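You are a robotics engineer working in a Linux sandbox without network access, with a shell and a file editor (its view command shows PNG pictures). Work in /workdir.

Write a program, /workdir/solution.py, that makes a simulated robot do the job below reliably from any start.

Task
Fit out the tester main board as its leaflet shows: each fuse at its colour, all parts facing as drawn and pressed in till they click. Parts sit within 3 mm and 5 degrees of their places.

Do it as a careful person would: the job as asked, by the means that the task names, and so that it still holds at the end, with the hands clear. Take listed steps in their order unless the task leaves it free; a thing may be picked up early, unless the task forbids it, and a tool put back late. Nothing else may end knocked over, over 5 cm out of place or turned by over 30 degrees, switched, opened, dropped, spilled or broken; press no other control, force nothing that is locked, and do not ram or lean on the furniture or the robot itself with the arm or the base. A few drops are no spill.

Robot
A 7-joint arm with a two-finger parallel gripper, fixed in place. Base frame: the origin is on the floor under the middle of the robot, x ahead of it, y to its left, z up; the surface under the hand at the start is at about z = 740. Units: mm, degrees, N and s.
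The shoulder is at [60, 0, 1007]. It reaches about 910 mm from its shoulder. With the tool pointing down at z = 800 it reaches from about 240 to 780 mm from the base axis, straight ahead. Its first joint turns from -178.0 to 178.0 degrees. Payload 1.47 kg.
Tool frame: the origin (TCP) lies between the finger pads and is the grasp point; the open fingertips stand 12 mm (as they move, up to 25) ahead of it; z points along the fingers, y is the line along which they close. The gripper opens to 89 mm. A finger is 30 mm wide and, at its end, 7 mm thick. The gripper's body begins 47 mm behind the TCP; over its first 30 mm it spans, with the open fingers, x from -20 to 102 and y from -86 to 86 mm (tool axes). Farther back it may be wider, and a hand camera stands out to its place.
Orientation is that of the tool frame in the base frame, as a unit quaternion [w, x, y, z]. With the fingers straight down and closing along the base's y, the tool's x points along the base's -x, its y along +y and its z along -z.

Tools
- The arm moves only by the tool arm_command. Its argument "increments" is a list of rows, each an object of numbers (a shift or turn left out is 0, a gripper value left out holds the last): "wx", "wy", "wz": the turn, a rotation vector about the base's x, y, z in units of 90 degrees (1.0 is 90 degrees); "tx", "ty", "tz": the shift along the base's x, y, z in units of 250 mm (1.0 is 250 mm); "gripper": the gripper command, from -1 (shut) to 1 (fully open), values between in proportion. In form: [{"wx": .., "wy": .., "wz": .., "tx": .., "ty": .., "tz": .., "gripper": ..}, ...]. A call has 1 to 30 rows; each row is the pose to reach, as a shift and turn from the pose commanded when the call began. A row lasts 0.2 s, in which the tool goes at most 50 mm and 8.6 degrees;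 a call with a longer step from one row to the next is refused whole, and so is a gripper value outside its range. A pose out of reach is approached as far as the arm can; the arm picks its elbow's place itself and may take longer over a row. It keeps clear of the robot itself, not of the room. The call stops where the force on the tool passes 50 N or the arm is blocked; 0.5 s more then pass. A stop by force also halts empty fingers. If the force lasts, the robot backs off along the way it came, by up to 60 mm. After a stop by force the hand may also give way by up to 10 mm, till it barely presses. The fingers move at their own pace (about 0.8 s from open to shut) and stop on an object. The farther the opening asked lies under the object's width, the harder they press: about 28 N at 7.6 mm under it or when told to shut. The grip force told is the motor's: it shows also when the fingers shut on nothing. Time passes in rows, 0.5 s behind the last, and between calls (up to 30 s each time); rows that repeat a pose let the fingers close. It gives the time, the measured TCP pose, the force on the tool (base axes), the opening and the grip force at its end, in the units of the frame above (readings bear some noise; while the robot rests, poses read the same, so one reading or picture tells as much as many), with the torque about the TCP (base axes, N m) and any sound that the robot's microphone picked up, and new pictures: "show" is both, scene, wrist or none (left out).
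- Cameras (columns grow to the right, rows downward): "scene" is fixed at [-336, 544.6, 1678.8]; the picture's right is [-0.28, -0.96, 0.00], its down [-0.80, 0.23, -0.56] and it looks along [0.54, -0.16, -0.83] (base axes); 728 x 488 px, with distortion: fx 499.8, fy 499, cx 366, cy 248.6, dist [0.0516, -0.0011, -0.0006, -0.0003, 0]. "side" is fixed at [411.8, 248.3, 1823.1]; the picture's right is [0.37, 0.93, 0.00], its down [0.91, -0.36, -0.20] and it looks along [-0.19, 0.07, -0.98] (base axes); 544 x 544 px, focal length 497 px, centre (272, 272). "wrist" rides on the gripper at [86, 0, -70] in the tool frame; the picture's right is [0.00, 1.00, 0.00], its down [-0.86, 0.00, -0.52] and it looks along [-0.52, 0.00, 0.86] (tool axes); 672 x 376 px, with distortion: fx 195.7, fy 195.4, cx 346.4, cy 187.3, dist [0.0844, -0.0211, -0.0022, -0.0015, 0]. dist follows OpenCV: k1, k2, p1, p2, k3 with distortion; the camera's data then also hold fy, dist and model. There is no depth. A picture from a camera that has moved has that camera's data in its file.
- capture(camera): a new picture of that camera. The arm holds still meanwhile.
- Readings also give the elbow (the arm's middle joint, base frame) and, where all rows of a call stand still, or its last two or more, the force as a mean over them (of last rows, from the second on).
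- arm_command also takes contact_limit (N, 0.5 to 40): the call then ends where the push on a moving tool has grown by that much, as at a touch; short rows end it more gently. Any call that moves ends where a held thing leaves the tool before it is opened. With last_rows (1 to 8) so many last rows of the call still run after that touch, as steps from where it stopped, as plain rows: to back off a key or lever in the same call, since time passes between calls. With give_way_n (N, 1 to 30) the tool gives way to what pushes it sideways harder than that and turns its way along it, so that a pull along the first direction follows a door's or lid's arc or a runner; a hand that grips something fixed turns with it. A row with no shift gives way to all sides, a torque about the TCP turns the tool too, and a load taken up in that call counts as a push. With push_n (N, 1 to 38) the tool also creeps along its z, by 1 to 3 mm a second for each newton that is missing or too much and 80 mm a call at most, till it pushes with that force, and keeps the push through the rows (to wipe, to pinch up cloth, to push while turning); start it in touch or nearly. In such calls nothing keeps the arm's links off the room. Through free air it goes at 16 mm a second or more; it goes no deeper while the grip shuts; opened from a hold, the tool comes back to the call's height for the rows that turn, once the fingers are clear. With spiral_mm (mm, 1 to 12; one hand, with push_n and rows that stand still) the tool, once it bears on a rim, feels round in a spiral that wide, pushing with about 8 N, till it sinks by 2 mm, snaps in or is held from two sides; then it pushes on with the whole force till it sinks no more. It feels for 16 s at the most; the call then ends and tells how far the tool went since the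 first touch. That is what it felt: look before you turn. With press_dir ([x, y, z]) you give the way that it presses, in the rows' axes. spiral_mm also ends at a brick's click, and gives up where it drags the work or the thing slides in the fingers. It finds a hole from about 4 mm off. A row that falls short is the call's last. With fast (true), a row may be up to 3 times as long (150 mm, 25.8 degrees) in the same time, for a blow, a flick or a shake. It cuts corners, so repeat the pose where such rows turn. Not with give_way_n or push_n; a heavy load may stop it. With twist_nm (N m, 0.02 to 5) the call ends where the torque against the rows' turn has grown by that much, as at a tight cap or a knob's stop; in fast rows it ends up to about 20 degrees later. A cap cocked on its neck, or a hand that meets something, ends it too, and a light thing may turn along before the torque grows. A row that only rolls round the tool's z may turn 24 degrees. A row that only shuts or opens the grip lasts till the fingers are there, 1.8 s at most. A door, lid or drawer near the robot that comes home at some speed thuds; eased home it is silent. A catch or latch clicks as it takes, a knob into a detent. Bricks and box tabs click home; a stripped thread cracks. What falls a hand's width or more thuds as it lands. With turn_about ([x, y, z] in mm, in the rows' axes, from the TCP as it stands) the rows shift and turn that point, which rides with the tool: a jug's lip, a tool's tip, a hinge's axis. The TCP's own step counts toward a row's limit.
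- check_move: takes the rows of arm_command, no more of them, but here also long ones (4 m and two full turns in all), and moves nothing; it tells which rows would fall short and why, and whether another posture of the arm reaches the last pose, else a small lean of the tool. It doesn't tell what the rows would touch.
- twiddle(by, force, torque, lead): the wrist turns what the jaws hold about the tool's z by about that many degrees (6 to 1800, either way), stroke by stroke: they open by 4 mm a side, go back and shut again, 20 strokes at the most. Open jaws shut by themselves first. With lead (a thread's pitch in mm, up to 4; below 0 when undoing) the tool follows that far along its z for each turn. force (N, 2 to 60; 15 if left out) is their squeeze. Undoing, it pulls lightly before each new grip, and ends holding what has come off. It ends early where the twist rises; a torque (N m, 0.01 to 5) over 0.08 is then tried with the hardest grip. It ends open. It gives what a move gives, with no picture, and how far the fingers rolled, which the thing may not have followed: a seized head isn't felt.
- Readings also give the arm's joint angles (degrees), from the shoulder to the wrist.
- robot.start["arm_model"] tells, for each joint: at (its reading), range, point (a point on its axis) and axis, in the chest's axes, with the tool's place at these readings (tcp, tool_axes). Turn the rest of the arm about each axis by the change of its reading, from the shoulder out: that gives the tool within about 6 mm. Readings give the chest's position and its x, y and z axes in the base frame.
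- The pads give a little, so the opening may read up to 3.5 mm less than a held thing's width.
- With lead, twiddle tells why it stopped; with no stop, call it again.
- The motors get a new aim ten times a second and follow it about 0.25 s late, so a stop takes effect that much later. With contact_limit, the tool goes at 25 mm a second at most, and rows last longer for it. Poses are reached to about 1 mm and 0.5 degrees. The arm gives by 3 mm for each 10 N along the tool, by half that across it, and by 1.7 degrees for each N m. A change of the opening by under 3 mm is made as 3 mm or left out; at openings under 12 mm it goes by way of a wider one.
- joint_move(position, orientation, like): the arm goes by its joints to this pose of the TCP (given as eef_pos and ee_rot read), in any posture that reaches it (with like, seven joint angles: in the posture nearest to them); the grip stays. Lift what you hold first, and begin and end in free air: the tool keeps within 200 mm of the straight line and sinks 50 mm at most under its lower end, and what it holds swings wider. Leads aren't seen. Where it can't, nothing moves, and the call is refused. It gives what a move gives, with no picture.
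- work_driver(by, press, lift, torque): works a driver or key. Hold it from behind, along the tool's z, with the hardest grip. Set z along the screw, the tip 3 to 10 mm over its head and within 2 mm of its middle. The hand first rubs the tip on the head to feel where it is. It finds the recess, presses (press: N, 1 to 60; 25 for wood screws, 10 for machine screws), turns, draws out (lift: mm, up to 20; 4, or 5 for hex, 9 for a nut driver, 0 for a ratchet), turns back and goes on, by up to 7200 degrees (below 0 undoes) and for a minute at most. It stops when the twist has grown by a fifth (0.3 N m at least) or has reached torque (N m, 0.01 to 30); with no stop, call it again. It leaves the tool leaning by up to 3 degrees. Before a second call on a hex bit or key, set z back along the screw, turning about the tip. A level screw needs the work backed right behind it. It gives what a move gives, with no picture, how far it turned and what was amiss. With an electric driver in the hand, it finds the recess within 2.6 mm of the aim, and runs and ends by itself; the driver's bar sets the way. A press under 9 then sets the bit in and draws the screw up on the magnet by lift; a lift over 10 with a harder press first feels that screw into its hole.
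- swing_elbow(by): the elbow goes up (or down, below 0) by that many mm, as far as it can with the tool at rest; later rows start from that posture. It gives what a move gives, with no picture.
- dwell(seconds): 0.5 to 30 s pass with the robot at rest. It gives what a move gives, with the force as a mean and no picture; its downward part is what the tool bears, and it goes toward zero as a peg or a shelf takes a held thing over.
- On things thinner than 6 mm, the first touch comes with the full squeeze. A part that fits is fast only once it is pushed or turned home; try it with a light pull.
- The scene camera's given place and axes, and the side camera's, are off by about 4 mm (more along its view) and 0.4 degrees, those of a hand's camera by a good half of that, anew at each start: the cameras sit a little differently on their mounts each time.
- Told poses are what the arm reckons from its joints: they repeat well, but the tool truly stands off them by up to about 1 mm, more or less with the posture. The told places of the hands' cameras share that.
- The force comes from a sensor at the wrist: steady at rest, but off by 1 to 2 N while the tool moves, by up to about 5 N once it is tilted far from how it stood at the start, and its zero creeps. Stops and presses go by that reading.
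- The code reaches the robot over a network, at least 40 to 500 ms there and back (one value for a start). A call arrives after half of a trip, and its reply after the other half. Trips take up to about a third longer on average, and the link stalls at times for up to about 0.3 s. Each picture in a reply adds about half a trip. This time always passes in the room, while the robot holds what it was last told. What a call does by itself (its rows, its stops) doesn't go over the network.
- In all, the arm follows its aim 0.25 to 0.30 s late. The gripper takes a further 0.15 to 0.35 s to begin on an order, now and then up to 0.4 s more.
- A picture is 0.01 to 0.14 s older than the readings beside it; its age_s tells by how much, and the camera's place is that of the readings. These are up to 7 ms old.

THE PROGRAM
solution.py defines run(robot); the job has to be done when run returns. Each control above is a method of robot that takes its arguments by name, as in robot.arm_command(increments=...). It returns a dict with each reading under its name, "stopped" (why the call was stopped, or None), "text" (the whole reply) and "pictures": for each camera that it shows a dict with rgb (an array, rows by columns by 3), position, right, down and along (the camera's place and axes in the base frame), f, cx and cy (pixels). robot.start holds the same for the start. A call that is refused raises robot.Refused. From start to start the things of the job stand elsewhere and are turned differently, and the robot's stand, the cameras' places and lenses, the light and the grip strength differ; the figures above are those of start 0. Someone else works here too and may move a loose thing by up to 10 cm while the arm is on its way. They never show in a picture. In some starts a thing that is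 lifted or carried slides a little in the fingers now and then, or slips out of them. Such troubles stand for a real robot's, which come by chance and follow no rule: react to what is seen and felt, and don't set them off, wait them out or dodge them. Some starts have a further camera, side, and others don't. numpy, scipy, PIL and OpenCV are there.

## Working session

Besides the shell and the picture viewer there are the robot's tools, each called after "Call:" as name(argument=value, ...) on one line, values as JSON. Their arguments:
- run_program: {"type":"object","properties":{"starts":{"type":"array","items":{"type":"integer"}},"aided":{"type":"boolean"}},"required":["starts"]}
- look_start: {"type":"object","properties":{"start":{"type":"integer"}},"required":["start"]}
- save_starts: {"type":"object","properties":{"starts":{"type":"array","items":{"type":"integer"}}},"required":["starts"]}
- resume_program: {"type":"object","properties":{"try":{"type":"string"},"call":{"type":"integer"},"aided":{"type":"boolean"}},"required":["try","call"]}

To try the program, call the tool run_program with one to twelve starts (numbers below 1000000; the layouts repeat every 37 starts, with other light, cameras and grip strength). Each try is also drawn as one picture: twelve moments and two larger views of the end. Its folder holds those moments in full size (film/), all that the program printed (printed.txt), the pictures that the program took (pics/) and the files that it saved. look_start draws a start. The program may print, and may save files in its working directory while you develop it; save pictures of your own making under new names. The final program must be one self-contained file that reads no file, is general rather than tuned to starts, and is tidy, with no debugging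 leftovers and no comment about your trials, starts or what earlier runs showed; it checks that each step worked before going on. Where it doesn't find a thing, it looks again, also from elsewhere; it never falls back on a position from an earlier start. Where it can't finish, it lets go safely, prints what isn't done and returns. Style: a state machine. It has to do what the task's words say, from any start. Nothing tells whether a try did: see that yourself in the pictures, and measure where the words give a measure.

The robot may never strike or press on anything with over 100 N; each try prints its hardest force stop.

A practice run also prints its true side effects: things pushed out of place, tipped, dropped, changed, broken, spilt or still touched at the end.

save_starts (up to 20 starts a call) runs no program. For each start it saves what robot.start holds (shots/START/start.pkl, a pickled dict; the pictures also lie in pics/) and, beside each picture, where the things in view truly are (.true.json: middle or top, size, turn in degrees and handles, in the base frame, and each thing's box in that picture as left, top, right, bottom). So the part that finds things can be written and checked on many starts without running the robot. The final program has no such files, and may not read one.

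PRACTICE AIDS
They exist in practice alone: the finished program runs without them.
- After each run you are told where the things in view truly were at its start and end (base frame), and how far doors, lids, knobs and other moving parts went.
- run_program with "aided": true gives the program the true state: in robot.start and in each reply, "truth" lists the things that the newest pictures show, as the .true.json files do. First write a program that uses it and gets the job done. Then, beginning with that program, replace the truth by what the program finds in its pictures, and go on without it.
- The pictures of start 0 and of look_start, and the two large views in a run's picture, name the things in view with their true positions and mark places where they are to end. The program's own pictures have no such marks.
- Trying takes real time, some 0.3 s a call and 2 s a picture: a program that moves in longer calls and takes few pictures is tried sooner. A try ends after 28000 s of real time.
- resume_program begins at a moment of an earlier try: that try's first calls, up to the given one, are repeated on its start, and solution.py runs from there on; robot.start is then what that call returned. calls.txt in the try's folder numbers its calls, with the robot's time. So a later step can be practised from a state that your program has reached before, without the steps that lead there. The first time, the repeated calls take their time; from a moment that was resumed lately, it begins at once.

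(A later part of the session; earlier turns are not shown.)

```bash
cd /workdir; cat src/34_parts.py; cat src/32_bench.py
```

```text
# ---------------------------------------------------------------- finding the parts

FACES = turn([0 * X, 90 * X, -90 * X, 180 * X, 90 * Y, -90 * Y])
QUARTER_TURNS = (about(Z, np.arange(4) * 90)[:, None] @ FACES).reshape(-1, 3, 3)


class Fit:
    """A pose of a shape and how well it explains some pictures.

    `colours` and `edges` tell how well each match; `lead` is its score's lead over other ways to lie.
    """

    def __init__(self, shape, patches, T, moves, reaches=(3, 2, 2)):
        self.pose, self.edges = align_edges(shape, patches, T, moves, reaches)
        (evidence,), (self.area,) = evidence_for(shape, patches, self.pose[None], 1.2)
        self.colours = evidence / (self.area + 50)
        self.score, self.lead = evidence + 2.5 * self.edges * shape.typical_area, 0

    @property
    def quality(self):
        return self.colours + 2.5 * self.edges


def evidence_for(shape, patches, poses, step):
    """The evidence for poses, less a penalty for reaching into the fixtures, and the area shown."""
    score, area = np.sum([patch.match(shape, poses, step) for patch in patches], axis=0) / len(patches)
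    under = TABLE - 1 - shape.lowest(poses)
    inside = -2 - ground().gap(poses, shape.core, Relief.TIGHT)
    return score - 60 * np.maximum(np.maximum(under, inside), 0), area


def improve(shape, patches, poses, moves, step=2.5, rounds=6):
    return climb(lambda tries: evidence_for(shape, patches, tries, step)[0], poses, moves, shape.middle, rounds)


def distinct(poses, scores, count, angle):
    """The best poses that differ from one another."""
    chosen = []
    for i in np.argsort(-scores)[:600]:
        if len(chosen) < count and np.all((angle_between(poses[chosen], poses[i]) > angle)
                                          | (norm(poses[chosen, :3, 3] - poses[i, :3, 3], axis=1) > 9)):
            chosen.append(i)
    return poses[chosen]


def at_rest(shape, T):
    """The nearest pose in which the shape rests on a level top, and the moves that keep it so."""
    downs = shape.rests @ T[:3, :3].T
    T = nudged(T, np.r_[0, 0, 0, rotvec(swing(downs[downs[:, 2].argmin()], -Z))], shape.middle)
    gap = shape.lowest(T) - TABLE
    return (lifted(T, -gap), SLIDE) if gap < 5 else (T, LEVEL)


def judge(kind, patches, poses, trust=0):
    """The best fit near some poses: as they are, turned back to front, or laid to rest.

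    Fits that face as the first pose does have their score raised by `trust`.
    """
    shape, first = kind.shape, poses[0]
    if not kind.reversible:
        poses = np.concatenate([poses, poses @ HALF_TURN])
    poses = distinct(*improve(shape, patches, poses, 1.3 * FREE), 4, 15)
    fits = [Fit(shape, patches, T, FREE) for T in poses]
    for T, moves in [at_rest(shape, fit.pose) for fit in fits]:
        fits.append(Fit(shape, patches, improve(shape, patches, T[None], moves)[0][0], moves))
        fits[-1].score *= 1.03
    for fit in fits:
        fit.score += trust * (kind.turned(fit.pose, first) < 60)
    best = max(fits, key=lambda fit: fit.score)
    best.lead = best.score - max([0] + [fit.score for fit in fits if kind.turned(fit.pose, best.pose) > 30])
    return best


def search(kind, patches, point):
    """The best fit of a kind of part near a point, however it may lie; None if nothing comes close."""
    shape, rng = kind.shape, np.random.default_rng(1)
    body = shape.corners[0].mean(0)
    level = (about(Z, np.arange(0, 360, 12))[:, None] @ FACES).reshape(-1, 3, 3)
    R = np.concatenate([np.tile(level, (6, 1, 1)), Rotation.random(2000, random_state=1).as_matrix()])
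    poses = pose(R, point + rng.normal(size=(len(R), 3)) * 3.5 - R @ body)
    poses = distinct(poses, evidence_for(shape, patches[:4], poses, 4.5)[0], 40, 25)
    poses, scores = improve(shape, patches[:4], poses, 4 * FREE, 4.5, 7)
    if scores.max() < 200:
        return None
    rolled = poses[scores.argmax()] @ pose(QUARTER_TURNS, shape.middle - QUARTER_TURNS @ shape.middle)
    poses = np.concatenate([distinct(poses, scores, 8, 25), rolled])
    return judge(kind, patches, distinct(*improve(shape, patches, poses, 2.5 * FREE, 3.5), 4, 25))


def fit_in_hand(kind, view, bodies, expected, tool):
    """The fit of a held part where it is expected, unless it is clearly back to front or has slid.

    One view tells little along its line of sight, so a part is taken to slide along the fingers only.
    """
    shape, (_, y, z) = kind.shape, tool[:3, :3].T
    middle = apply(expected, shape.middle[None])[0]
    patches = [view.patch(middle, 42, 2).against(bodies)]
    across = np.c_[[np.cross(y, unit(middle - view.eye)), 0.2 * y], np.zeros((2, 3))]
    along_pads = np.c_[[0.2 * y, z, 0 * y], np.outer((0, 0, 3), y)]
    still, reversed_fit = (Fit(shape, patches, T, across) for T in (expected, expected @ HALF_TURN))
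    seeds = distinct(*improve(shape, patches, np.array([expected] * 4), 3 * along_pads, 2.5, 8), 2, 8)
    rivals = [(Fit(shape, patches, T, along_pads), 0.45) for T in seeds] + [(reversed_fit, 0.3)]
    better = [fit for fit, lead in rivals if fit.score > still.score + lead * shape.typical_area]
    return max([still] + better, key=lambda fit: fit.score)


class Part:
    """A part on the bench: where it lies, the views taken since it got there, its seat once it is in."""

    def __init__(self, kind, fit, views):
        self.kind, self.shape, self.fit, self.pose, self.views = kind, kind.shape, fit, fit.pose, list(views)
        self.seat, self.examined, self.pressed = None, False, False
        self.moves, self.places, self.failed_grasps = 0, [], []

    @property
    def doubtful(self):
        return not self.examined and (self.fit.lead < 250 or self.fit.quality < 1.3 * self.kind.believable)

    @property
    def middle(self):
        return apply(self.pose, self.shape.middle[None])[0]


class Scene:
    """What is known to stand on the bench."""

    def __init__(self):
        self.foams, self.foam_homes = [(shape, pose(p=place)) for shape, place in FOAMS], None
        self.parts, self.gone = [], []

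    def bodies(self, *without):
        return FIXTURES + self.foams + [(part.shape, part.pose) for part in self.parts if part not in without]

    def loose(self):
        return [part for part in self.parts if part.seat is None]

    def free_seats(self, kind):
        return [seat for seat in kind.seats if not any(part.seat is seat for part in self.parts)]

    def open_seats(self, part):
        """The free seats for a part on which no other part lies."""
        others = Relief([(other.shape, other.pose) for other in self.loose() if other is not part])
        return [seat for seat in self.free_seats(part.kind) if others.gap(seat, part.shape.skin(4.5)[0], Relief.SNUG) > 0]

    def missing(self, kind):
        return len(kind.seats) - sum(part.kind is kind for part in self.parts)

    def wedge(self, part):
        """For a fuse with a blade stuck in a foam beside its pockets, the move that takes that foam home."""
        for (shape, T), home, pockets in zip(self.foams, self.foam_homes, POCKETS):
            ends = apply(inv(T) @ part.pose, BLADE_ENDS)
            in_foam = ((ends > shape.bounds[0]) & (ends < shape.bounds[1] + Z)).all(1)
            in_pocket = (abs(ends[:, None, :2] - pockets[:, :2]) < pockets[:, 2:] / 2 + 2.5).all(2).any(1)
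            if part.kind in FUSES and part.pose[2, 2] > 0.85 and (in_foam & ~in_pocket).sum() > 1:
                return home @ inv(T)

    def seat_under(self, part):
        """The free seat in which a part stands, if any."""
        for seat in self.free_seats(part.kind):
            if norm((part.pose - seat)[:3, 3] * (2, 2, 1)) < 6.5 and part.kind.turned(part.pose, seat) < 12:
                return seat

    def drop(self, part):
        """Forgets where a part is."""
        self.parts.remove(part)
        self.gone.append(part)

    def recall(self, part):
        """Gives a part that has been found anew the history of the nearest one of its kind that was lost."""
        lost = [old for old in self.gone if old.kind is part.kind]
        if lost:
            old = min(lost, key=lambda old: norm(old.middle - part.middle))
            part.moves, part.places, part.failed_grasps = old.moves, old.places, old.failed_grasps
            part.pressed = old.pressed
            self.gone.remove(old)

    def patches(self, views, point, without=None):
        """Cut-outs round a point from the nearest views that show it, each from another side."""
        chosen = []
        for view in nearest_views(views, point, 12):
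            if len(chosen) < 6 and all(unit(view.eye - point) @ unit(other.eye - point) < 0.99 for other in chosen):
                chosen.append(view)
        return [view.patch(point, 42, 1.5).against(self.bodies(without)) for view in chosen]

    def refit(self, part):
        patches = self.patches(part.views, part.middle, part)
        if patches:
            part.fit = judge(part.kind, patches, part.pose[None], 300 * (part.moves > 0))
            part.pose = part.fit.pose

    def votes(self, views, points, paints):
        """How far the views agree that each point has each paint, where nothing known has it."""
        total, count = np.zeros((len(points), len(paints))), np.ones((len(points), 1))
        for view in views:
            spot, shown = view.spots(points)
            if shown.any():
                depth, gain = view.evidence(self.bodies(), paints)
                gain = cv2.GaussianBlur(np.maximum(gain, 0), (0, 0), 2).reshape(gain.shape)
                shown &= view.local(points)[:, 2] < depth[spot]
                weight = (shown * (200 / norm(points - view.eye, axis=1)) ** 2)[:, None]
                total, count = total + weight * np.sqrt(gain[spot] / 3), count + weight
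        return total / count

    def wanted(self, kind):
        """Whether parts of a kind are missing, not counting those that fit badly."""
        sure = [part for part in self.parts if part.kind is kind and part.fit.quality > 1.4 * kind.believable]
        return self.missing(kind) > 0 or len(sure) < len(kind.seats)

    def discover(self, views, low=(-400, -195), high=(405, 215)):
        """Adds the missing parts that the views show between two corners of the bench."""
        kinds, known = [kind for kind in KINDS if self.missing(kind) > 0], len(self.parts)
        paints = sorted({kind.paint for kind in KINDS})
        points = grid(np.arange(low[0], high[0], 5), np.arange(low[1], high[1], 5), np.arange(TABLE + 4, 46, 5))
        votes, searches = self.votes(views, points, paints), 0
        surroundings = Relief([(SURROUNDINGS, np.eye(4))])
        while searches < 50:
            votes[:, [not any(self.wanted(kind) for kind in kinds if kind.paint == paint) for paint in paints]] = 0
            i, j = np.unravel_index(votes.argmax(), votes.shape)
            if votes[i, j] < 0.27:
                break
            likely = [kind for kind in kinds if votes[i, paints.index(kind.paint)] > 0.6 * votes[i, j]]
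            votes[norm(points - points[i], axis=1) < 16, j] = 0
            patches = self.patches(views, points[i])
            if not patches or np.median([patch.central(paints[j]) for patch in patches]) < 0.5:
                continue
            searches += 1
            fits = [(search(kind, patches, points[i]), kind) for kind in likely]
            fit, kind = max(fits, key=lambda found: found[0].score if found[0] else 0)
            if fit and fit.quality > kind.believable:
                part = Part(kind, fit, views)
                if surroundings.gap(pose(p=part.middle * (1, 1, 0)), TABLE * Z[None], Relief.TIGHT) >= 0:
                    self.parts.append(part)
                near = abs(apply(inv(fit.pose), points) - kind.shape.middle) - kind.shape.size / 2
                votes[near.max(1) < 4] = 0
                votes[near.max(1) < 14, j] *= 0.6
        for part in self.parts[known:]:
            self.refit(part)
        for part in sorted(self.parts[known:], key=lambda part: part.fit.quality):
            if self.missing(part.kind) < 0 or part.fit.quality < part.kind.believable:
                self.parts.remove(part)
        for part in self.parts[known:]:
            self.recall(part)

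    def start_over(self, views):
        """Finds the foams anew, and all loose parts but those that show where they were put."""
        self.foams = [(shape, slide_to_fit(views, shape, T, 14)) for shape, T in self.foams]
        self.foam_homes = self.foam_homes or [T for _, T in self.foams]
        for part in self.loose():
            if not (part.moves and self.shows(part, views)):
                self.drop(part)
        self.discover(views)

    def revise(self, views, point):
        """Refits or drops the loose things near a point, and finds those that have come there."""
        for i, (shape, T) in enumerate(self.foams):
            if len(views) > 1 and (abs(apply(inv(T), point[None])) < shape.size / 2)[0, :2].all():
                self.foams[i] = shape, slide_to_fit(views, shape, T, 7)
        for part in self.loose():
            if norm((part.middle - point)[:2]) < 60 and len(self.patches(views, part.middle, part)) > 1:
                part.views = views + [view for view in part.views if self.shows(part, views)]
                self.refit(part)
                if part.fit.quality < 1.3 * part.kind.believable:
                    self.drop(part)
        known = len(self.parts)
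        self.discover(views, np.maximum(point[:2] - 130, (-400, -195)), np.minimum(point[:2] + 130, (405, 215)))
        for part in self.parts[known:] + [part for part in self.parts if norm((part.middle - point)[:2]) < 30]:
            part.examined = norm((part.middle - point)[:2]) < 60

    def shows(self, part, views):
        """Whether some views show a part just where it is thought to be."""
        patches = self.patches(views, part.middle, part)
        fit = patches and Fit(part.shape, patches, part.pose, FREE)
        return bool(fit) and fit.quality > 1.2 * part.kind.believable and norm((fit.pose - part.pose)[:3, 3]) < 2

    def confirm(self, part, view):
        """Whether one view shows a part about where it is thought to be; if so, corrects its place."""
        patches = self.patches([view], part.middle, part)
        if not patches:
            return False
        slid = improve(part.shape, patches, part.pose[None], 2 * SLIDE)[0][0]
        fits = [Fit(part.shape, patches, T, SLIDE) for T in (part.pose, slid)]
        fit = fits[int(fits[1].score > 1.1 * fits[0].score)]
        if fit.quality > part.kind.believable:
            part.pose, part.views = fit.pose, part.views + [view]
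        return fit.quality > part.kind.believable

    def put(self, part, T):
        """Notes that a part has been moved; it then comes first in the list."""
        part.places.append(part.pose)
        part.pose, part.views, part.failed_grasps, part.examined, part.pressed = T, [], [], True, False
        self.parts.insert(0, self.parts.pop(self.parts.index(part)))

    def in_seat(self, part, views):
        """Whether some views show a part right down in its seat and facing as it should."""
        patches = self.patches(views, part.middle, part)
        if not patches:
            return True
        fit, *rivals = (Fit(part.shape, patches, T, FREE) for T in (part.pose, part.pose @ HALF_TURN, lifted(part.pose, 4)))
        best = max([fit] + [rival for rival in rivals if rival.score > 1.1 * fit.score], key=lambda fit: fit.score)
        return (best.quality > 0.6 * part.kind.believable and norm((best.pose - part.seat)[:3, 3]) < 2.6
                and part.kind.turned(best.pose, part.seat) < 8)

# ---------------------------------------------------------------- finding the board

FREE = np.diag([1.0, 1, 1, 3, 3, 3])
LEVEL, SLIDE = FREE[[0, 1, 2, 5]], FREE[[0, 1, 5]]


def from_above(view, xs, ys, z):
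    """The picture laid out on a level plane, with rows along x."""
    at = view.project(grid(xs, ys, [z])).reshape(len(xs), len(ys), 2)
    shown = cv2.remap(1 - view.blind, at, None, cv2.INTER_NEAREST)
    return cv2.remap(view.rgb, at, None, cv2.INTER_LINEAR) * shown[..., None]


def spot_board(views, height):
    """A rough pose of the green board between its pink foams, or None; views are in the base frame."""
    ticks, near = np.arange(-960, 961, 8.0), np.arange(-320, 321, 8.0)
    green = pink = np.float32(0)
    for view in views:
        r, g, b = np.moveaxis(from_above(view, ticks, ticks, height) + 8, 2, 0)
        green = green + (g > 1.15 * np.maximum(r, b))
        pink = pink + ((r > 1.22 * g) & (b > 0.85 * g) & (r > 1.15 * b))
    best, found = 400, None
    for yaw in range(-180, 180, 3):
        R = about(Z, yaw)
        x, y = abs(grid(near, near) @ R[:2, :2]).T.reshape(2, len(near), -1)
        board = 1.5 * ((x < 140) & (y < 84)) - 0.5 * ((x < 165) & (y < 109))
        foams = 1.0 * ((abs(x - 238) < 52) & (y < 90)) - ((x < 175) & (y < 90))
        fits = [cv2.filter2D(np.minimum(seen, 2), -1, mask.astype(np.float32))
                for seen, mask in ((green, board), (pink, foams))]
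        score = (fits[0] + fits[1]) * (np.minimum(*fits) > 100)
        score *= np.add.outer(ticks * R[0, 1], ticks * R[1, 1]) > 0
        i, j = np.unravel_index(score.argmax(), score.shape)
        if score[i, j] > best:
            best, found = score[i, j], pose(R, (ticks[i], ticks[j], height))
    return found


def table_colours(view):
    """The picture's colours at places where there is mostly bare table."""
    points = grid(np.arange(-400, 400, 8), np.arange(-175, 220, 8), [TABLE])
    x, y = abs(points[:, 0]), points[:, 1]
    spot, shown = view.spots(points[(x > 335) | (y < -100) & (x < 185) | (y < -155) | (y > 125) & (x > 240)])
    return view.rgb[spot][shown]


def balance(view, gain):
    """Takes out the camera's colour cast with `gain`, then evens out the exposure."""
    colours = table_colours(view) * gain
    greys = colours[norm(tones(colours)[:, 1:], axis=1) < 0.1].mean(1)
    view.tint *= gain * (np.clip(GREY / np.median(greys), 0.8, 1.25) if len(greys) > 60 else 1)


def climb(score, poses, moves, pivot, rounds, brood=16):
    """Improves each pose by ever smaller random mixes of some moves; gives poses and scores."""
    rng = np.random.default_rng(0)
    for i in range(rounds):
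        mix = rng.normal(size=(len(poses), brood, len(moves))) * 0.75 ** i
        mix *= rng.random(mix.shape) < 0.6
        mix[:, 0] = 0
        tries = nudged(poses[:, None], mix @ moves, pivot)
        scores = score(tries.reshape(-1, 4, 4)).reshape(-1, brood)
        poses = tries[np.arange(len(tries)), scores.argmax(1)]
    return poses, scores.max(1)


def align_edges(shape, patches, T, moves, reaches):
    """Moves a pose till the shape's edges lie on the pictures'; also gives the share that then do."""
    for reach in reaches:
        found = [patch.edges(shape, T, 1.5, reach, patch.depth) for patch in patches]
        points, slopes, misses, weights = map(np.concatenate, zip(*found))
        rows = twist_rows(points, slopes, apply(T, shape.middle[None])) @ moves.T
        mix = robust_solve(rows, misses, weights, reach / 3, np.full(len(moves), 3.0))
        T = nudged(T, mix @ moves, shape.middle)
    return T, weights @ np.exp(-(misses - rows @ mix) ** 2) / (len(weights) + 10)


def nearest_views(views, point, count):
    showing = [view for view in views if view.spots(point)[1]]
    return sorted(showing, key=lambda view: norm(view.eye - point))[:count]


def slide_to_fit(views, shape, T, spread):
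    """Shifts and turns a large thing on the table until its colours and edges match."""
    patches = [view.patch(T[:3, 3], 0.75 * shape.size.max() + 30, 0.7).against([(BENCH, np.eye(4))])
               for view in nearest_views(views, T[:3, 3], 6)]
    poses, scores = climb(lambda poses: sum(patch.match(shape, poses, 7)[0] for patch in patches),
                          np.array([T] * 3), spread * SLIDE * [1, 1, 1, 1, 1, 0.1], shape.middle, 12, 24)
    return align_edges(shape, patches, poses[scores.argmax()], SLIDE, (4, 3, 2))[0]


def calibrate(views, board):
    """Fits the board's pose and the camera's seat on the hand to the board's edges in many views."""
    views = [view for view in views if view.spots(board[:3, 3])[1]]
    told, mount = [view.camera for view in views], np.eye(4)
    errors = np.zeros((len(views), 6))
    for reach in (6, 5, 4, 3, 3, 2, 2):
        rows, misses, weights = [], [], []
        for i, view in enumerate(views):
            view.camera = nudged(told[i] @ mount, errors[i])
            points, slopes, miss, weight = view.edges(BOARD, board, 5, reach)
            row = np.zeros((len(points), 2 + len(views), 6))
            row[:, 0] = twist_rows(points, slopes, board[:3, 3])
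            row[:, 1] = -twist_rows(view.local(points), slopes @ view.camera[:3, :3], 0)
            row[:, 2 + i] = -twist_rows(points, slopes, view.eye)
            rows.append(row.reshape(len(points), row.shape[1] * 6))
            misses.append(miss)
            weights.append(weight)
        rows, misses, weights = map(np.concatenate, (rows, misses, weights))
        prior = np.r_[0.01, 0.01, 0.01, 1e7, 1e7, 0.01, [0.01] * 6, [20, 20, 20, 300, 300, 300] * len(views)]
        x = robust_solve(rows, misses, weights, reach / 4, prior, np.r_[[0] * 12, -errors.ravel()])
        board, mount = nudged(board, x[:6]), mount @ nudged(np.eye(4), x[6:12])
        errors += x[12:].reshape(-1, 6)
    for view, camera in zip(views, told):
        view.camera = camera
    return board, mount, weights @ (abs(misses) < 0.7) / weights.sum()
```

```bash
cd /workdir; cat /tmp/o4.py; cat dev/rj.py dev/ed.py dev/sim.py dev/hook.py; cat src/22_models.py | sed -n 60,109p; cat src/24_relief.py
```

```text
from rp import *
import sol,sys
F=[]; f0=Fit.__init__
def f1(s,*a,**k): f0(s,*a,**k); F.append(s)
Fit.__init__=f1
out=[]
for d in sys.argv[1:]:
    r=Run(d)
    for e in [e for e in r.E if e['tag']=='inhand']:
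        e,p,v,b=r.inhand(e['n']); F.clear(); T=e['tool']; fit_in_hand(p.kind,v,b,e['expected'],T)
        best=max(F[2:],key=lambda f:f.score); m=pose(p=p.shape.middle)
        dev=lambda A:np.r_[(inv(T)@A@m-inv(T)@e['expected']@m)[[0,2],3],rotvec((inv(T)@A)[:3,:3]@(inv(T)@e['expected'])[:3,:3].T)[1]].round(1).tolist()
        out.append(((best.score-F[0].score)/p.shape.typical_area,d[-2:],e['n'],p.kind.name[:8],dev(best.pose),'still',dev(F[0].pose)[:2],'old',dev(e['fit'])))
out.sort(reverse=True); print(len(out))
for o in out[:34]: print(f'{o[0]:.2f}',*o[1:])
"""offline Job from an event of a run"""
from rp import *
import os
class FR:
    Refused=KeyError
    def __init__(s,start): s.start=start
def job_at(r,e):
    f=r.d+'/start.pkl'; s0=pickle.load(open(f if os.path.exists(f) else f"/workdir/shots/{r.d.split('start')[1]}/start.pkl",'rb'))
    j=Job(FR(s0)); a=j.arm; a.use_bench(e['bench']); j.scene,part=r.scene(e); T=e['bench']@e['tool']
    a.reply={'eef_pos':T[:3,3],'ee_rot':np.roll(Rotation.from_matrix(T[:3,:3]).as_quat(),1),'joint angles':e['joints'],'grip_width':e['width']}
    return j,part
import os; os.chdir('/workdir')
def sub(f,a,b,n=1):
    f=f if '/' in f else next('src/'+x for x in os.listdir('src') if x.startswith(f)); s=open(f).read(); assert a in s,(f,a); open(f,'w').write(s.replace(a,b,n))
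def block(f,start,end,new):
    f=f if '/' in f else next('src/'+x for x in os.listdir('src') if x.startswith(f)); s=open(f).read(); a=s.index(start); b=s.index(end,a+1) if end else len(s); open(f,'w').write(s[:a]+new+s[b:])
"""plan chains with perfect execution: sim.py THRESH layouts..."""
import pickle,sys,time,types
from sol import *
S=pickle.load(open('/workdir/dev/scenes.pkl','rb'))
def mkpart(k,T): return Part(k,types.SimpleNamespace(pose=T,quality=4,lead=999),[])
def desc(p):
    g=p.grasp; a=p.part.pose@g['pose']; b=p.goal@g['pose']; lean=lambda T:f"{np.degrees(np.arccos(min(1,-T[2,2])))*np.sign(T[2,0]+1e-6):.0f}"
    return f"{p.part.kind.name[-10:]} {p.part.middle.round().astype(int).tolist()} up{p.part.pose[2,:3].round(1).tolist()} ".replace(', ',',')+f"{'SKEW ' if np.isnan(g['width']) else ''}{'xyz'[abs(g['pose'][:3,1]).argmax()]} h{g['hold']:.0f} +{g['opening']-g['span']} {lean(a)}>{lean(b)} s{p.score:.1f} "+(p.manner.upper()+' ')*(p.manner!='pick')+(f'IN {p.seat[0,3]:.0f}' if p.seat is not None else f"park{p.goal[:2,3].round().astype(int).tolist()} up{p.goal[2,:3].round(1).tolist()}".replace(' ',''))
def world(n):
    s0,b,f,ps,_=S[n]; j=Job(types.SimpleNamespace(start=s0)); j.arm.use_bench(b); sc=j.scene
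    sc.foams=[(Sh,T) for (Sh,_),T in zip(FOAMS,f)]; sc.foam_homes=list(f); sc.parts=[mkpart(KINDS[k],T) for k,T in ps]; return j
def settle(p,T):
    if hasattr(p.shape,'rests') and abs(p.shape.lowest(T)-TABLE)<3: return at_rest(p.shape,T)[0]
    return T
def chain(j,steps=STEPS):
    sc=j.scene; log=[]; stuck=[]
    for step in steps:
        for it in range(60):
            due=[p for p in sc.loose() if p.kind in step]
            if not due: break
            plan=j.next_plan(due)
            if not plan: [sc.parts.remove(p) for p in due]; stuck+=due; break
            p=plan.part; log.append((p,plan.score,desc(plan))); p.moves+=1
            sc.put(p,plan.goal if plan.seat is not None else settle(p,plan.goal)); p.seat=plan.seat
    return log,stuck
if __name__=='__main__':
    for n in (list(map(int,sys.argv[2:])) or S):
        j=world(n); t=time.time(); log,stuck=chain(j)
        print(n,'moves',len(log),'cpu',round(time.time()-t),'STUCK'*bool(stuck),[(p.kind.name,p.middle.round().tolist()) for p in stuck],flush=True)
        seen={}
        for p,s,d in log:
            seen[p]=seen.get(p,0)+1
            if (s<float(sys.argv[1]) or p.moves>3) and seen[p]<7: print('    ',d)


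# ================= DEV HOOK
import pickle as _pk, time as _tm, traceback as _tb
_L=open('log.txt','a',buffering=1); _E=[]; _n=[0]
def _log(*a): print(*[str([float(f'{v:.1f}') if abs(v)<30 else int(round(v)) for v in x.ravel()]).replace(' ','').replace('.0,',',').replace('.0]',']') if isinstance(x,np.ndarray) else (f'{x:.2f}' if isinstance(x,(float,np.floating)) else x) for x in a],file=_L)
def _dev(A,B): return np.r_[(A-B)[:3,3],rotvec(A[:3,:3]@B[:3,:3].T)]
def _desc(p):
    g=p.grasp; a=p.part.pose@g['pose']; b=p.goal@g['pose']; lean=lambda T:f"{np.degrees(np.arccos(min(1,-T[2,2])))*np.sign(T[2,0]+1e-6):.0f}"
    return f"{p.part.kind.name} {p.part.middle.round().astype(int).tolist()} up{p.part.pose[2,:3].round(1).tolist()} ".replace(', ',',')+f"{'SKEW ' if np.isnan(g['width']) else ''}{'xyz'[abs(g['pose'][:3,1]).argmax()]} h{g['hold']:.0f} +{g['opening']-g['span']} {lean(a)}>{lean(b)} s{p.score:.1f} "+(p.manner.upper()+' ')*(p.manner!='pick')+(f'IN {p.seat[0,3]:.0f}' if p.seat is not None else f"park{p.goal[:2,3].round().astype(int).tolist()} up{p.goal[2,:3].round().astype(int).tolist()}".replace(' ',''))
def _snap(tag,**k):
    j=_J[0]; _E.append(dict(tag=tag,n=_n[0],parts=[(KINDS.index(p.kind),p.pose.copy(),p.seat is not None) for p in j.scene.parts],foams=[T for _,T in j.scene.foams],bench=j.arm.bench,mount=j.arm.mount,gain=j.arm.gain,tool=j.arm.tool,joints=j.arm.joints,width=j.arm.width,
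        part=j.scene.parts.index(j.plan.part) if j.plan and j.plan.part in j.scene.parts else None,grasp=j.plan and j.plan.grasp.copy(),goal=j.plan and j.plan.goal,**k)); _pk.dump(_E[-1],_P); _P.flush()
_P=open('events.pkl','ab'); _J=[]
def _wrap(o,name,after=None,before=None):
    f=getattr(o,name) if not isinstance(o,dict) else o[name]
    def g(*a,**k):
        pre=before(*a,**k) if before else None
        t=_tm.process_time(); r=f(*a,**k)
        if after: after(r,pre,_tm.process_time()-t,*a,**k)
        return r
    g.__name__=name
    o.__setitem__(name,g) if isinstance(o,dict) else setattr(o,name,g)
def _looked(v,pre,t,arm,**k): _n[0]+=1; v.n=_n[0]; _snap('look',camera=v.camera,hidden=k.get('fingers_hidden',True))
_wrap(Arm,'look',_looked); _wrap(Job,'__init__',before=lambda j,r:_J.append(j))
_wrap(Job,'next_plan',lambda p,pre,t,j,due:(_log(f"[{j.arm.reply['time']:.0f}s] PLAN",p and _desc(p),f'cpu{t:.0f}',*( ['q',p.part.fit.quality,'l',int(p.part.fit.lead)] if p and not p.part.moves else [])),_snap('plan')))
def _parts(ps):
    for p in ps: _log('   ',p.kind.name,p.middle,p.pose[2,:3],'q',p.fit.quality,'l',int(p.fit.lead))
_wrap(Scene,'start_over',lambda r,pre,t,s,v:(_log('SURVEY',len(v),'parts',len(s.parts),f'cpu{t:.0f}','missing',[k.name for k in KINDS if s.missing(k)],'mount',_dev(_J[0].arm.mount,np.eye(4))),_snap('survey')))
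def _rev(r,pre,t,s,v,pt):
    _log('  EXAMINE',pt,[x.n for x in v],f'cpu{t:.0f}','dropped',[(p.kind.name,p.middle.round().tolist(),round(p.fit.quality,1)) for p in pre if p not in s.parts])
    for p in s.parts:
        if p not in pre or pre[p] is not p.pose: _log('   ','new' if p not in pre else _dev(p.pose,pre[p]),p.kind.name,p.middle,p.pose[2,:3],'q',p.fit.quality,'l',int(p.fit.lead))
    _snap('revise',point=pt)
_wrap(Scene,'revise',_rev,lambda s,v,pt:{p:p.pose for p in s.parts})
_F=[]; _wrap(Fit,'__init__',lambda r,pre,t,f,*a,**k:(_F.append(f),_F.__delitem__(slice(0,-8))))
_wrap(Scene,'confirm',lambda r,pre,t,s,p,v:_log('  confirm',v.n,r,_dev(p.pose,pre)[[0,1,5]],'q',np.array([f.quality for f in _F[-2:]]),'a',int(_F[-1].area)),lambda s,p,v:p.pose)
def _inh(f,pre,t,kind,v,bodies,exp,moves):
    T=_J[0].arm.tool; _log('  inhand',v.n,_dev(inv(T)@f.pose@pose(p=kind.shape.middle),inv(T)@exp@pose(p=kind.shape.middle)),'c',f.colours,'e',f.edges,'a',int(f.area),'w',_J[0].arm.width,np.array([(x.score-_F[-1].score*0)/kind.shape.typical_area for x in _F])); _snap('inhand',expected=exp,fit=f.pose)
_wrap(globals(),'fit_in_hand',_inh,lambda *a:_F.clear())
def _ease(r,pre,t,a,goal,force,*k):
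    if r>1.5 and not (force==3 and 2.5<r<5.5): _log('  ease left',r,(a.tool-goal)[:3,3],'F',np.array(a.reply['contact_force']),(a.reply['stopped'] or '')[:45])
_wrap(Arm,'ease_to',_ease)
def _push(r,pre,t,a,*x):
    j=_J[0]; ins=j.holding; home=j.offset@j.plan.goal@j.plan.grasp['pose'] if ins else pose(a.tool[:3,:3],j.plan.seat[:3,3]+(j.plan.part.shape.bounds[1,2]+finger_tip(0))*Z)
    if x and x[1] in (6,13) and a.tool[2,3]<x[0] and a.clicks==pre[2]: return
    _log(('  push' if ins else '  PRESS') if x else '  SPIRAL',a.clicks>pre[2],x[1] if x else '','from',(pre[0]-home)[:3,3],'to',_dev(a.tool,home),f"{a.reply['time']-pre[1]:.0f}s",'Fmax',max(_N,key=lambda f:f[2])-x[2] if x and _N else '',(a.reply['stopped'] or '')[17:50])
_N=[]; _wrap(Arm,'nudge',lambda r,pre,t,a,s:_N.append(a.force))
for _m in ('push_down','feel_in'): _wrap(Arm,_m,_push,lambda a,*x:(a.tool,a.reply['time'],a.clicks,_N.clear()))
_wrap(Planner,'slide_out',lambda r,*x:r[:2].any() and _log('  slide',r))
def _cmd(r,pre,t,a,*x,**k):
    s=a.reply['stopped']; h=[l for l in a.reply['text'].split('\n') if l.startswith('heard')]
    if 'push_n' not in k and (h and h!=['heard: snap'] or s and 'as much as was asked' not in s): _log('  !!',s and s[:100],h,a.tool[:3,3],'w',a.width,'F',np.array(a.reply['contact_force']),a.joints.round())
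_wrap(Arm,'command',_cmd)
def _sw(r,pre,t,a,g,q):
    if r and a.reply['time']-pre[0]>3.5+abs(a.joints-pre[1]).max()/40: _log('  detour?',a.reply['time']-pre[0],pre[1].round(),a.joints.round())
    if not r or abs(a.joints-q).max()>15 or 'heard' in a.reply['text']: _log('  swing',r,q.round(),a.joints.round(),[l for l in a.reply['text'].split('\n') if l.startswith('heard')])
_wrap(Arm,'swing_to',_sw,lambda a,g,q:(a.reply['time'],a.joints))
_wrap(Trouble,'__init__',before=lambda e,m:_log('  TROUBLE',m,_J[0].arm.tool[:3,3],'w',_J[0].arm.width,(_J[0].arm.reply.get('stopped') or '')[:90],_J[0].arm.joints.round()))
def _car(j):
    p=j.plan
    if getattr(j,'_seen',None) is not p and _E[-1]['tag']!='plan' and not any(e['tag']=='plan' for e in _E[-2:]): _log('  replan','BACK' if p is j.way_back else _desc(p))
    if not np.isnan(p.grasp['width']) and abs(j.arm.width-p.grasp['width'])>1.2: _log('  width',j.arm.width,p.grasp['width'])
_wrap(Job,'carry',before=_car)
_wrap(Planner,'sidesteps',lambda r,*x:_Q.__setitem__(0,r))
_wrap(Job,'lift',lambda r,pre,t,j:j.arm.reply['time']-pre>6 and _log('  LIFT',j.arm.reply['time']-pre,_Q[0]),lambda j:j.arm.reply['time'])
_Q=[0]
_wrap(Job,'lift',lambda r,pre,t,j:(abs(j.arm.width-pre)>1.5) and _log('  WIDTH',j.arm.width,pre),lambda j:float(j.plan.grasp['width']))
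_wrap(Scene,'in_seat',lambda r,pre,t,s,p,v:_log('  seat',r,p.kind.name,_dev(_F[-3].pose,p.pose),'q',_F[-3].quality,'rev',_F[-2].score/_F[-3].score,'up',_F[-1].score/_F[-3].score,(_F[-1].pose-p.pose)[2,3]))
def _wt(r,pre,t,a,s):
    _W.append(1)
    if len(_W)%4==1: _log('  wait',a.reply['time'],a.tool[:3,3],'F',a.force-_J[0].idle_force,'w',a.width)
_W=[]; _wrap(Arm,'wait',_wt)
for _m in ('hang','pull','put_aside'): _wrap(Job,_m,lambda r,pre,t,j,m=_m:_log(' ',m.upper(),'done',j.arm.reply['time']-pre),lambda j,m=_m:(_log(' ',m.upper()),j.arm.reply['time'])[1])
def _jm(robot):
    f=robot.joint_move
    def g(**k):
        try: return f(**k)
        except robot.Refused as e: _log('  refused',str(e)[:260]); raise
    robot.joint_move=g
_run=run
def run(robot):
    try: _jm(robot)
    except Exception: pass
    try: _run(robot)
    except Exception: _log(_tb.format_exc()); raise
    finally: _log('END',_J[0].arm.reply['time'],'pictures',_n[0],'cpu',_tm.process_time(),'troubles',_J[0].troubles)
def _restore(robot,run,n,shot=None):
    """a Job in the state of look n of an earlier run"""
    import glob,os
    d=glob.glob(f'/workdir/runs/{run}')[0]; f=open(d+'/events.pkl','rb')
    while True:
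        e=_pk.load(f)
        if e['tag']=='look' and e['n']==n: break
    s0=_pk.load(open(d+'/start.pkl' if os.path.exists(d+'/start.pkl') else f"/workdir/shots/{run.split('start')[1]}/start.pkl",'rb'))
    for k in ('arm_model','chest axes','chest position'): robot.start[k]=s0[k]
    j=Job(robot); a=j.arm; a.use_bench(e['bench']); a.mount,a.gain=e['mount'],e['gain']; j.surveys=1
    j.scene.foams=[(S,T) for (S,_),T in zip(FOAMS,e['foams'])]; j.scene.foam_homes=list(e['foams'])
    for k,T,seated in e['parts']:
        p=Part(KINDS[k],type('F',(),dict(pose=T,quality=4,lead=999,score=9))(),[]); p.examined=True; j.scene.parts.append(p)
        if seated: p.seat=min(p.kind.seats,key=lambda S:norm((S-T)[:3,3]))
    a.look(); j.e=e; j.part=None if e['part'] is None else j.scene.parts[e['part']]
    return j
_wrap(Job,'__init__',lambda r,pre,t,j,robot:_pk.dump({k:v for k,v in robot.start.items() if k!='pictures'},open('start.pkl','wb')))
def _sh(t,a,ref=np.eye(4)):
    r=a.reply; print(t,_dev(a.tool,ref).round(1),(a.bench[:3,:3].T@r['contact_force']).round(1),a.width,round(r['time']),(r['stopped'] or '')[:50],*[l for l in r['text'].split('\n') if l.startswith('heard')])
    *[box("black", span(0, width), span(y, 2.5), (0, 2.5), False) for y, width in ((-8, 21), (8, 13))],
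    *[box("gold", span(0, width), span(y, 0.6), (-7, 0), False) for y, width in ((-8, 20), (8, 12))])
RELAY = Shape(
    box("blue", span(0, 27.4), span(0, 21.4), (4, 33.5)),
    box("black", span(0, 27.8), span(0, 21.8), (0, 4)),
    box("lettering", span(0, 21.4), (1.7, 6.8), (33.5, 33.55), False),
    box("lettering", span(0, 21), (-5.2, -1.7), (33.5, 33.55), False),
    *[box("gold", span(x, 4.8), span(y, 1.2), (-8.1, 0))
      for x, y in ((-6.5, -6), (0, -6), (6.5, -6), (-3.25, 6), (3.25, 6))])
TERMINAL = Shape(
    box("green", span(0, 30.6), span(0, 14.4), (0, 19.6)),
    box("green", span(0, 27.2), span(0, 5), (-8.2, 0)),
    *[box("hole", span(7.6 * (i - 1.5), 4.8), (-7.25, -7.2), (6.7, 13.3)) for i in range(4)],
    *[box("screw", span(7.6 * (i - 1.5), 4), span(0.7, 4), (19.6, 19.65), False) for i in range(4)])
CONTROLLER = Shape(
    box("maroon", span(0, 26), span(0, 54), (2.5, 4.1)),
    box("metal", span(0, 23.7), (-11.9, 24), (4.1, 11.5)),
    box("white", span(0, 20), (-5.9, 18.2), (11.5, 11.55)),
    box("metal", span(0, 8.4), (-27.4, -20.4), (4.1, 6.8)),
    *[box("black", span(x, 4.6), span(0, 46), (0, 2.5), False) for x in (-9, 9)],
    *[box("gold", span(x, 0.6), span(0, length), (-7, 0), False) for x, length in ((-9, 29), (9, 39))])
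BLADE_ENDS = grid((-11, -5, 5, 11), [0], [-12.6])


def fuse_shape(colour):
    return Shape(box(colour, span(0, 29), span(0, 6.5), (0, 18.3)),
                 box(colour, span(0, 29), span(0, 8.6), (18.3, 21.3)),
                 *[box("metal", span(x, 8.2), span(0, 1), (-12.6, 0)) for x in (-8, 8)])


class Kind:
    """A sort of part: its shape, the poses that it is to end in, the least quality of a true fit."""

    def __init__(self, name, shape, seats, believable, reversible=False):
        self.name, self.shape, self.believable, self.reversible = name, shape, believable, reversible
        self.paint, self.seats = shape.paint[0], [pose(p=seat) for seat in seats]

    def turned(self, A, B):
        """The angle between two poses of such a part."""
        return min(angle_between(A, B), angle_between(A @ HALF_TURN, B) if self.reversible else 180)


STEPS = (
    [Kind("load module", MODULE, [(x, MODULE_ROW, MODULE_SEAT) for x in COLUMNS], 1.45)],
    [Kind("relay", RELAY, [(x, RELAY_ROW, RELAY_SEAT) for x in COLUMNS], 2.2)],
    [Kind(f"{colour} fuse", fuse_shape(colour), [(x, FUSE_ROW, FUSE_SEAT)], 2.0, True)
     for x, colour in zip(COLUMNS, FUSE_COLOURS)],
    [Kind("terminal block", TERMINAL, [(x, TERMINAL_ROW, TERMINAL_SEAT) for x in COLUMNS], 2.2)],
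    [Kind("controller", CONTROLLER, [CONTROLLER_SEAT], 1.6)])
KINDS, FUSES = [kind for step in STEPS for kind in step], STEPS[2]


# ---------------------------------------------------------------- free space

class Relief:
    """Height maps of bodies, one for each of MARGINS by which the bodies are widened."""
    MARGINS, CORNER, SIZE = (1, 3, 6, 14), np.array([-560, -480]), np.array([1240, 800])
    TIGHT, SNUG, ROOMY, WIDE = range(4)

    def __init__(self, bodies):
        self.height = np.full((len(self.MARGINS), *self.SIZE), TABLE, np.float32)
        for shape, T in bodies:
            window, height = self.tile(shape, T.tobytes())
            np.maximum(self.height[window], height, out=self.height[window])

    @classmethod
    @lru_cache(64)
    def tile(cls, shape, packed_pose):
        T = np.frombuffer(packed_pose).reshape(4, 4)
        corners = apply(T, shape.corners)[..., :2] - cls.CORNER
        first, last = (np.clip(ends, 0, cls.SIZE).astype(int) for ends in (corners.min(1) - 2, corners.max(1) + 2))
        start, stop = np.maximum(first.min(0) - 15, 0), np.minimum(last.max(0) + 15, cls.SIZE)
        height = np.full(stop - start, TABLE, np.float32)
        for low, high, a, b in zip(shape.low, shape.high, first, last):
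            above = grid(np.arange(a[0], b[0]), np.arange(a[1], b[1]), [1000]) + [*cls.CORNER, 0]
            top = 1000 - cut(low - [0.3, 0.3, 0], high + [0.3, 0.3, 0], apply(inv(T), above), -T[2, :3])[0]
            window = height[a[0] - start[0]:b[0] - start[0], a[1] - start[1]:b[1] - start[1]]
            np.maximum(window, top.reshape(b - a), out=window)
        discs = [cv2.getStructuringElement(cv2.MORPH_ELLIPSE, (2 * r + 1,) * 2) for r in cls.MARGINS]
        return np.s_[:, start[0]:stop[0], start[1]:stop[1]], np.array([cv2.dilate(height, disc) for disc in discs])

    def gaps(self, poses, points, level):
        """How far above the map each point is when it rides on each pose."""
        points = np.c_[points, np.ones(len(points))].T.astype(np.float32)
        x, y, z = np.moveaxis(poses[..., :3, :], -2, 0).astype(np.float32) @ points
        i, j = (np.clip(v + np.float32(0.5 - corner), 0, size - 1).astype(np.int32)
                for v, corner, size in zip((x, y), self.CORNER, self.SIZE))
        return z - self.height[level].take(i * self.SIZE[1] + j)

    def gap(self, poses, points, level):
        """The least of the gaps for each pose."""
        batches = np.array_split(poses, len(poses) // 400) if len(poses) > 800 else [poses]
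        least = [self.gaps(batch, points, level).min(-1) for batch in batches]
        return np.concatenate(least) if len(least) > 1 else least[0]


@lru_cache(None)
def ground():
    return Relief([(BOARD, np.eye(4))])
```

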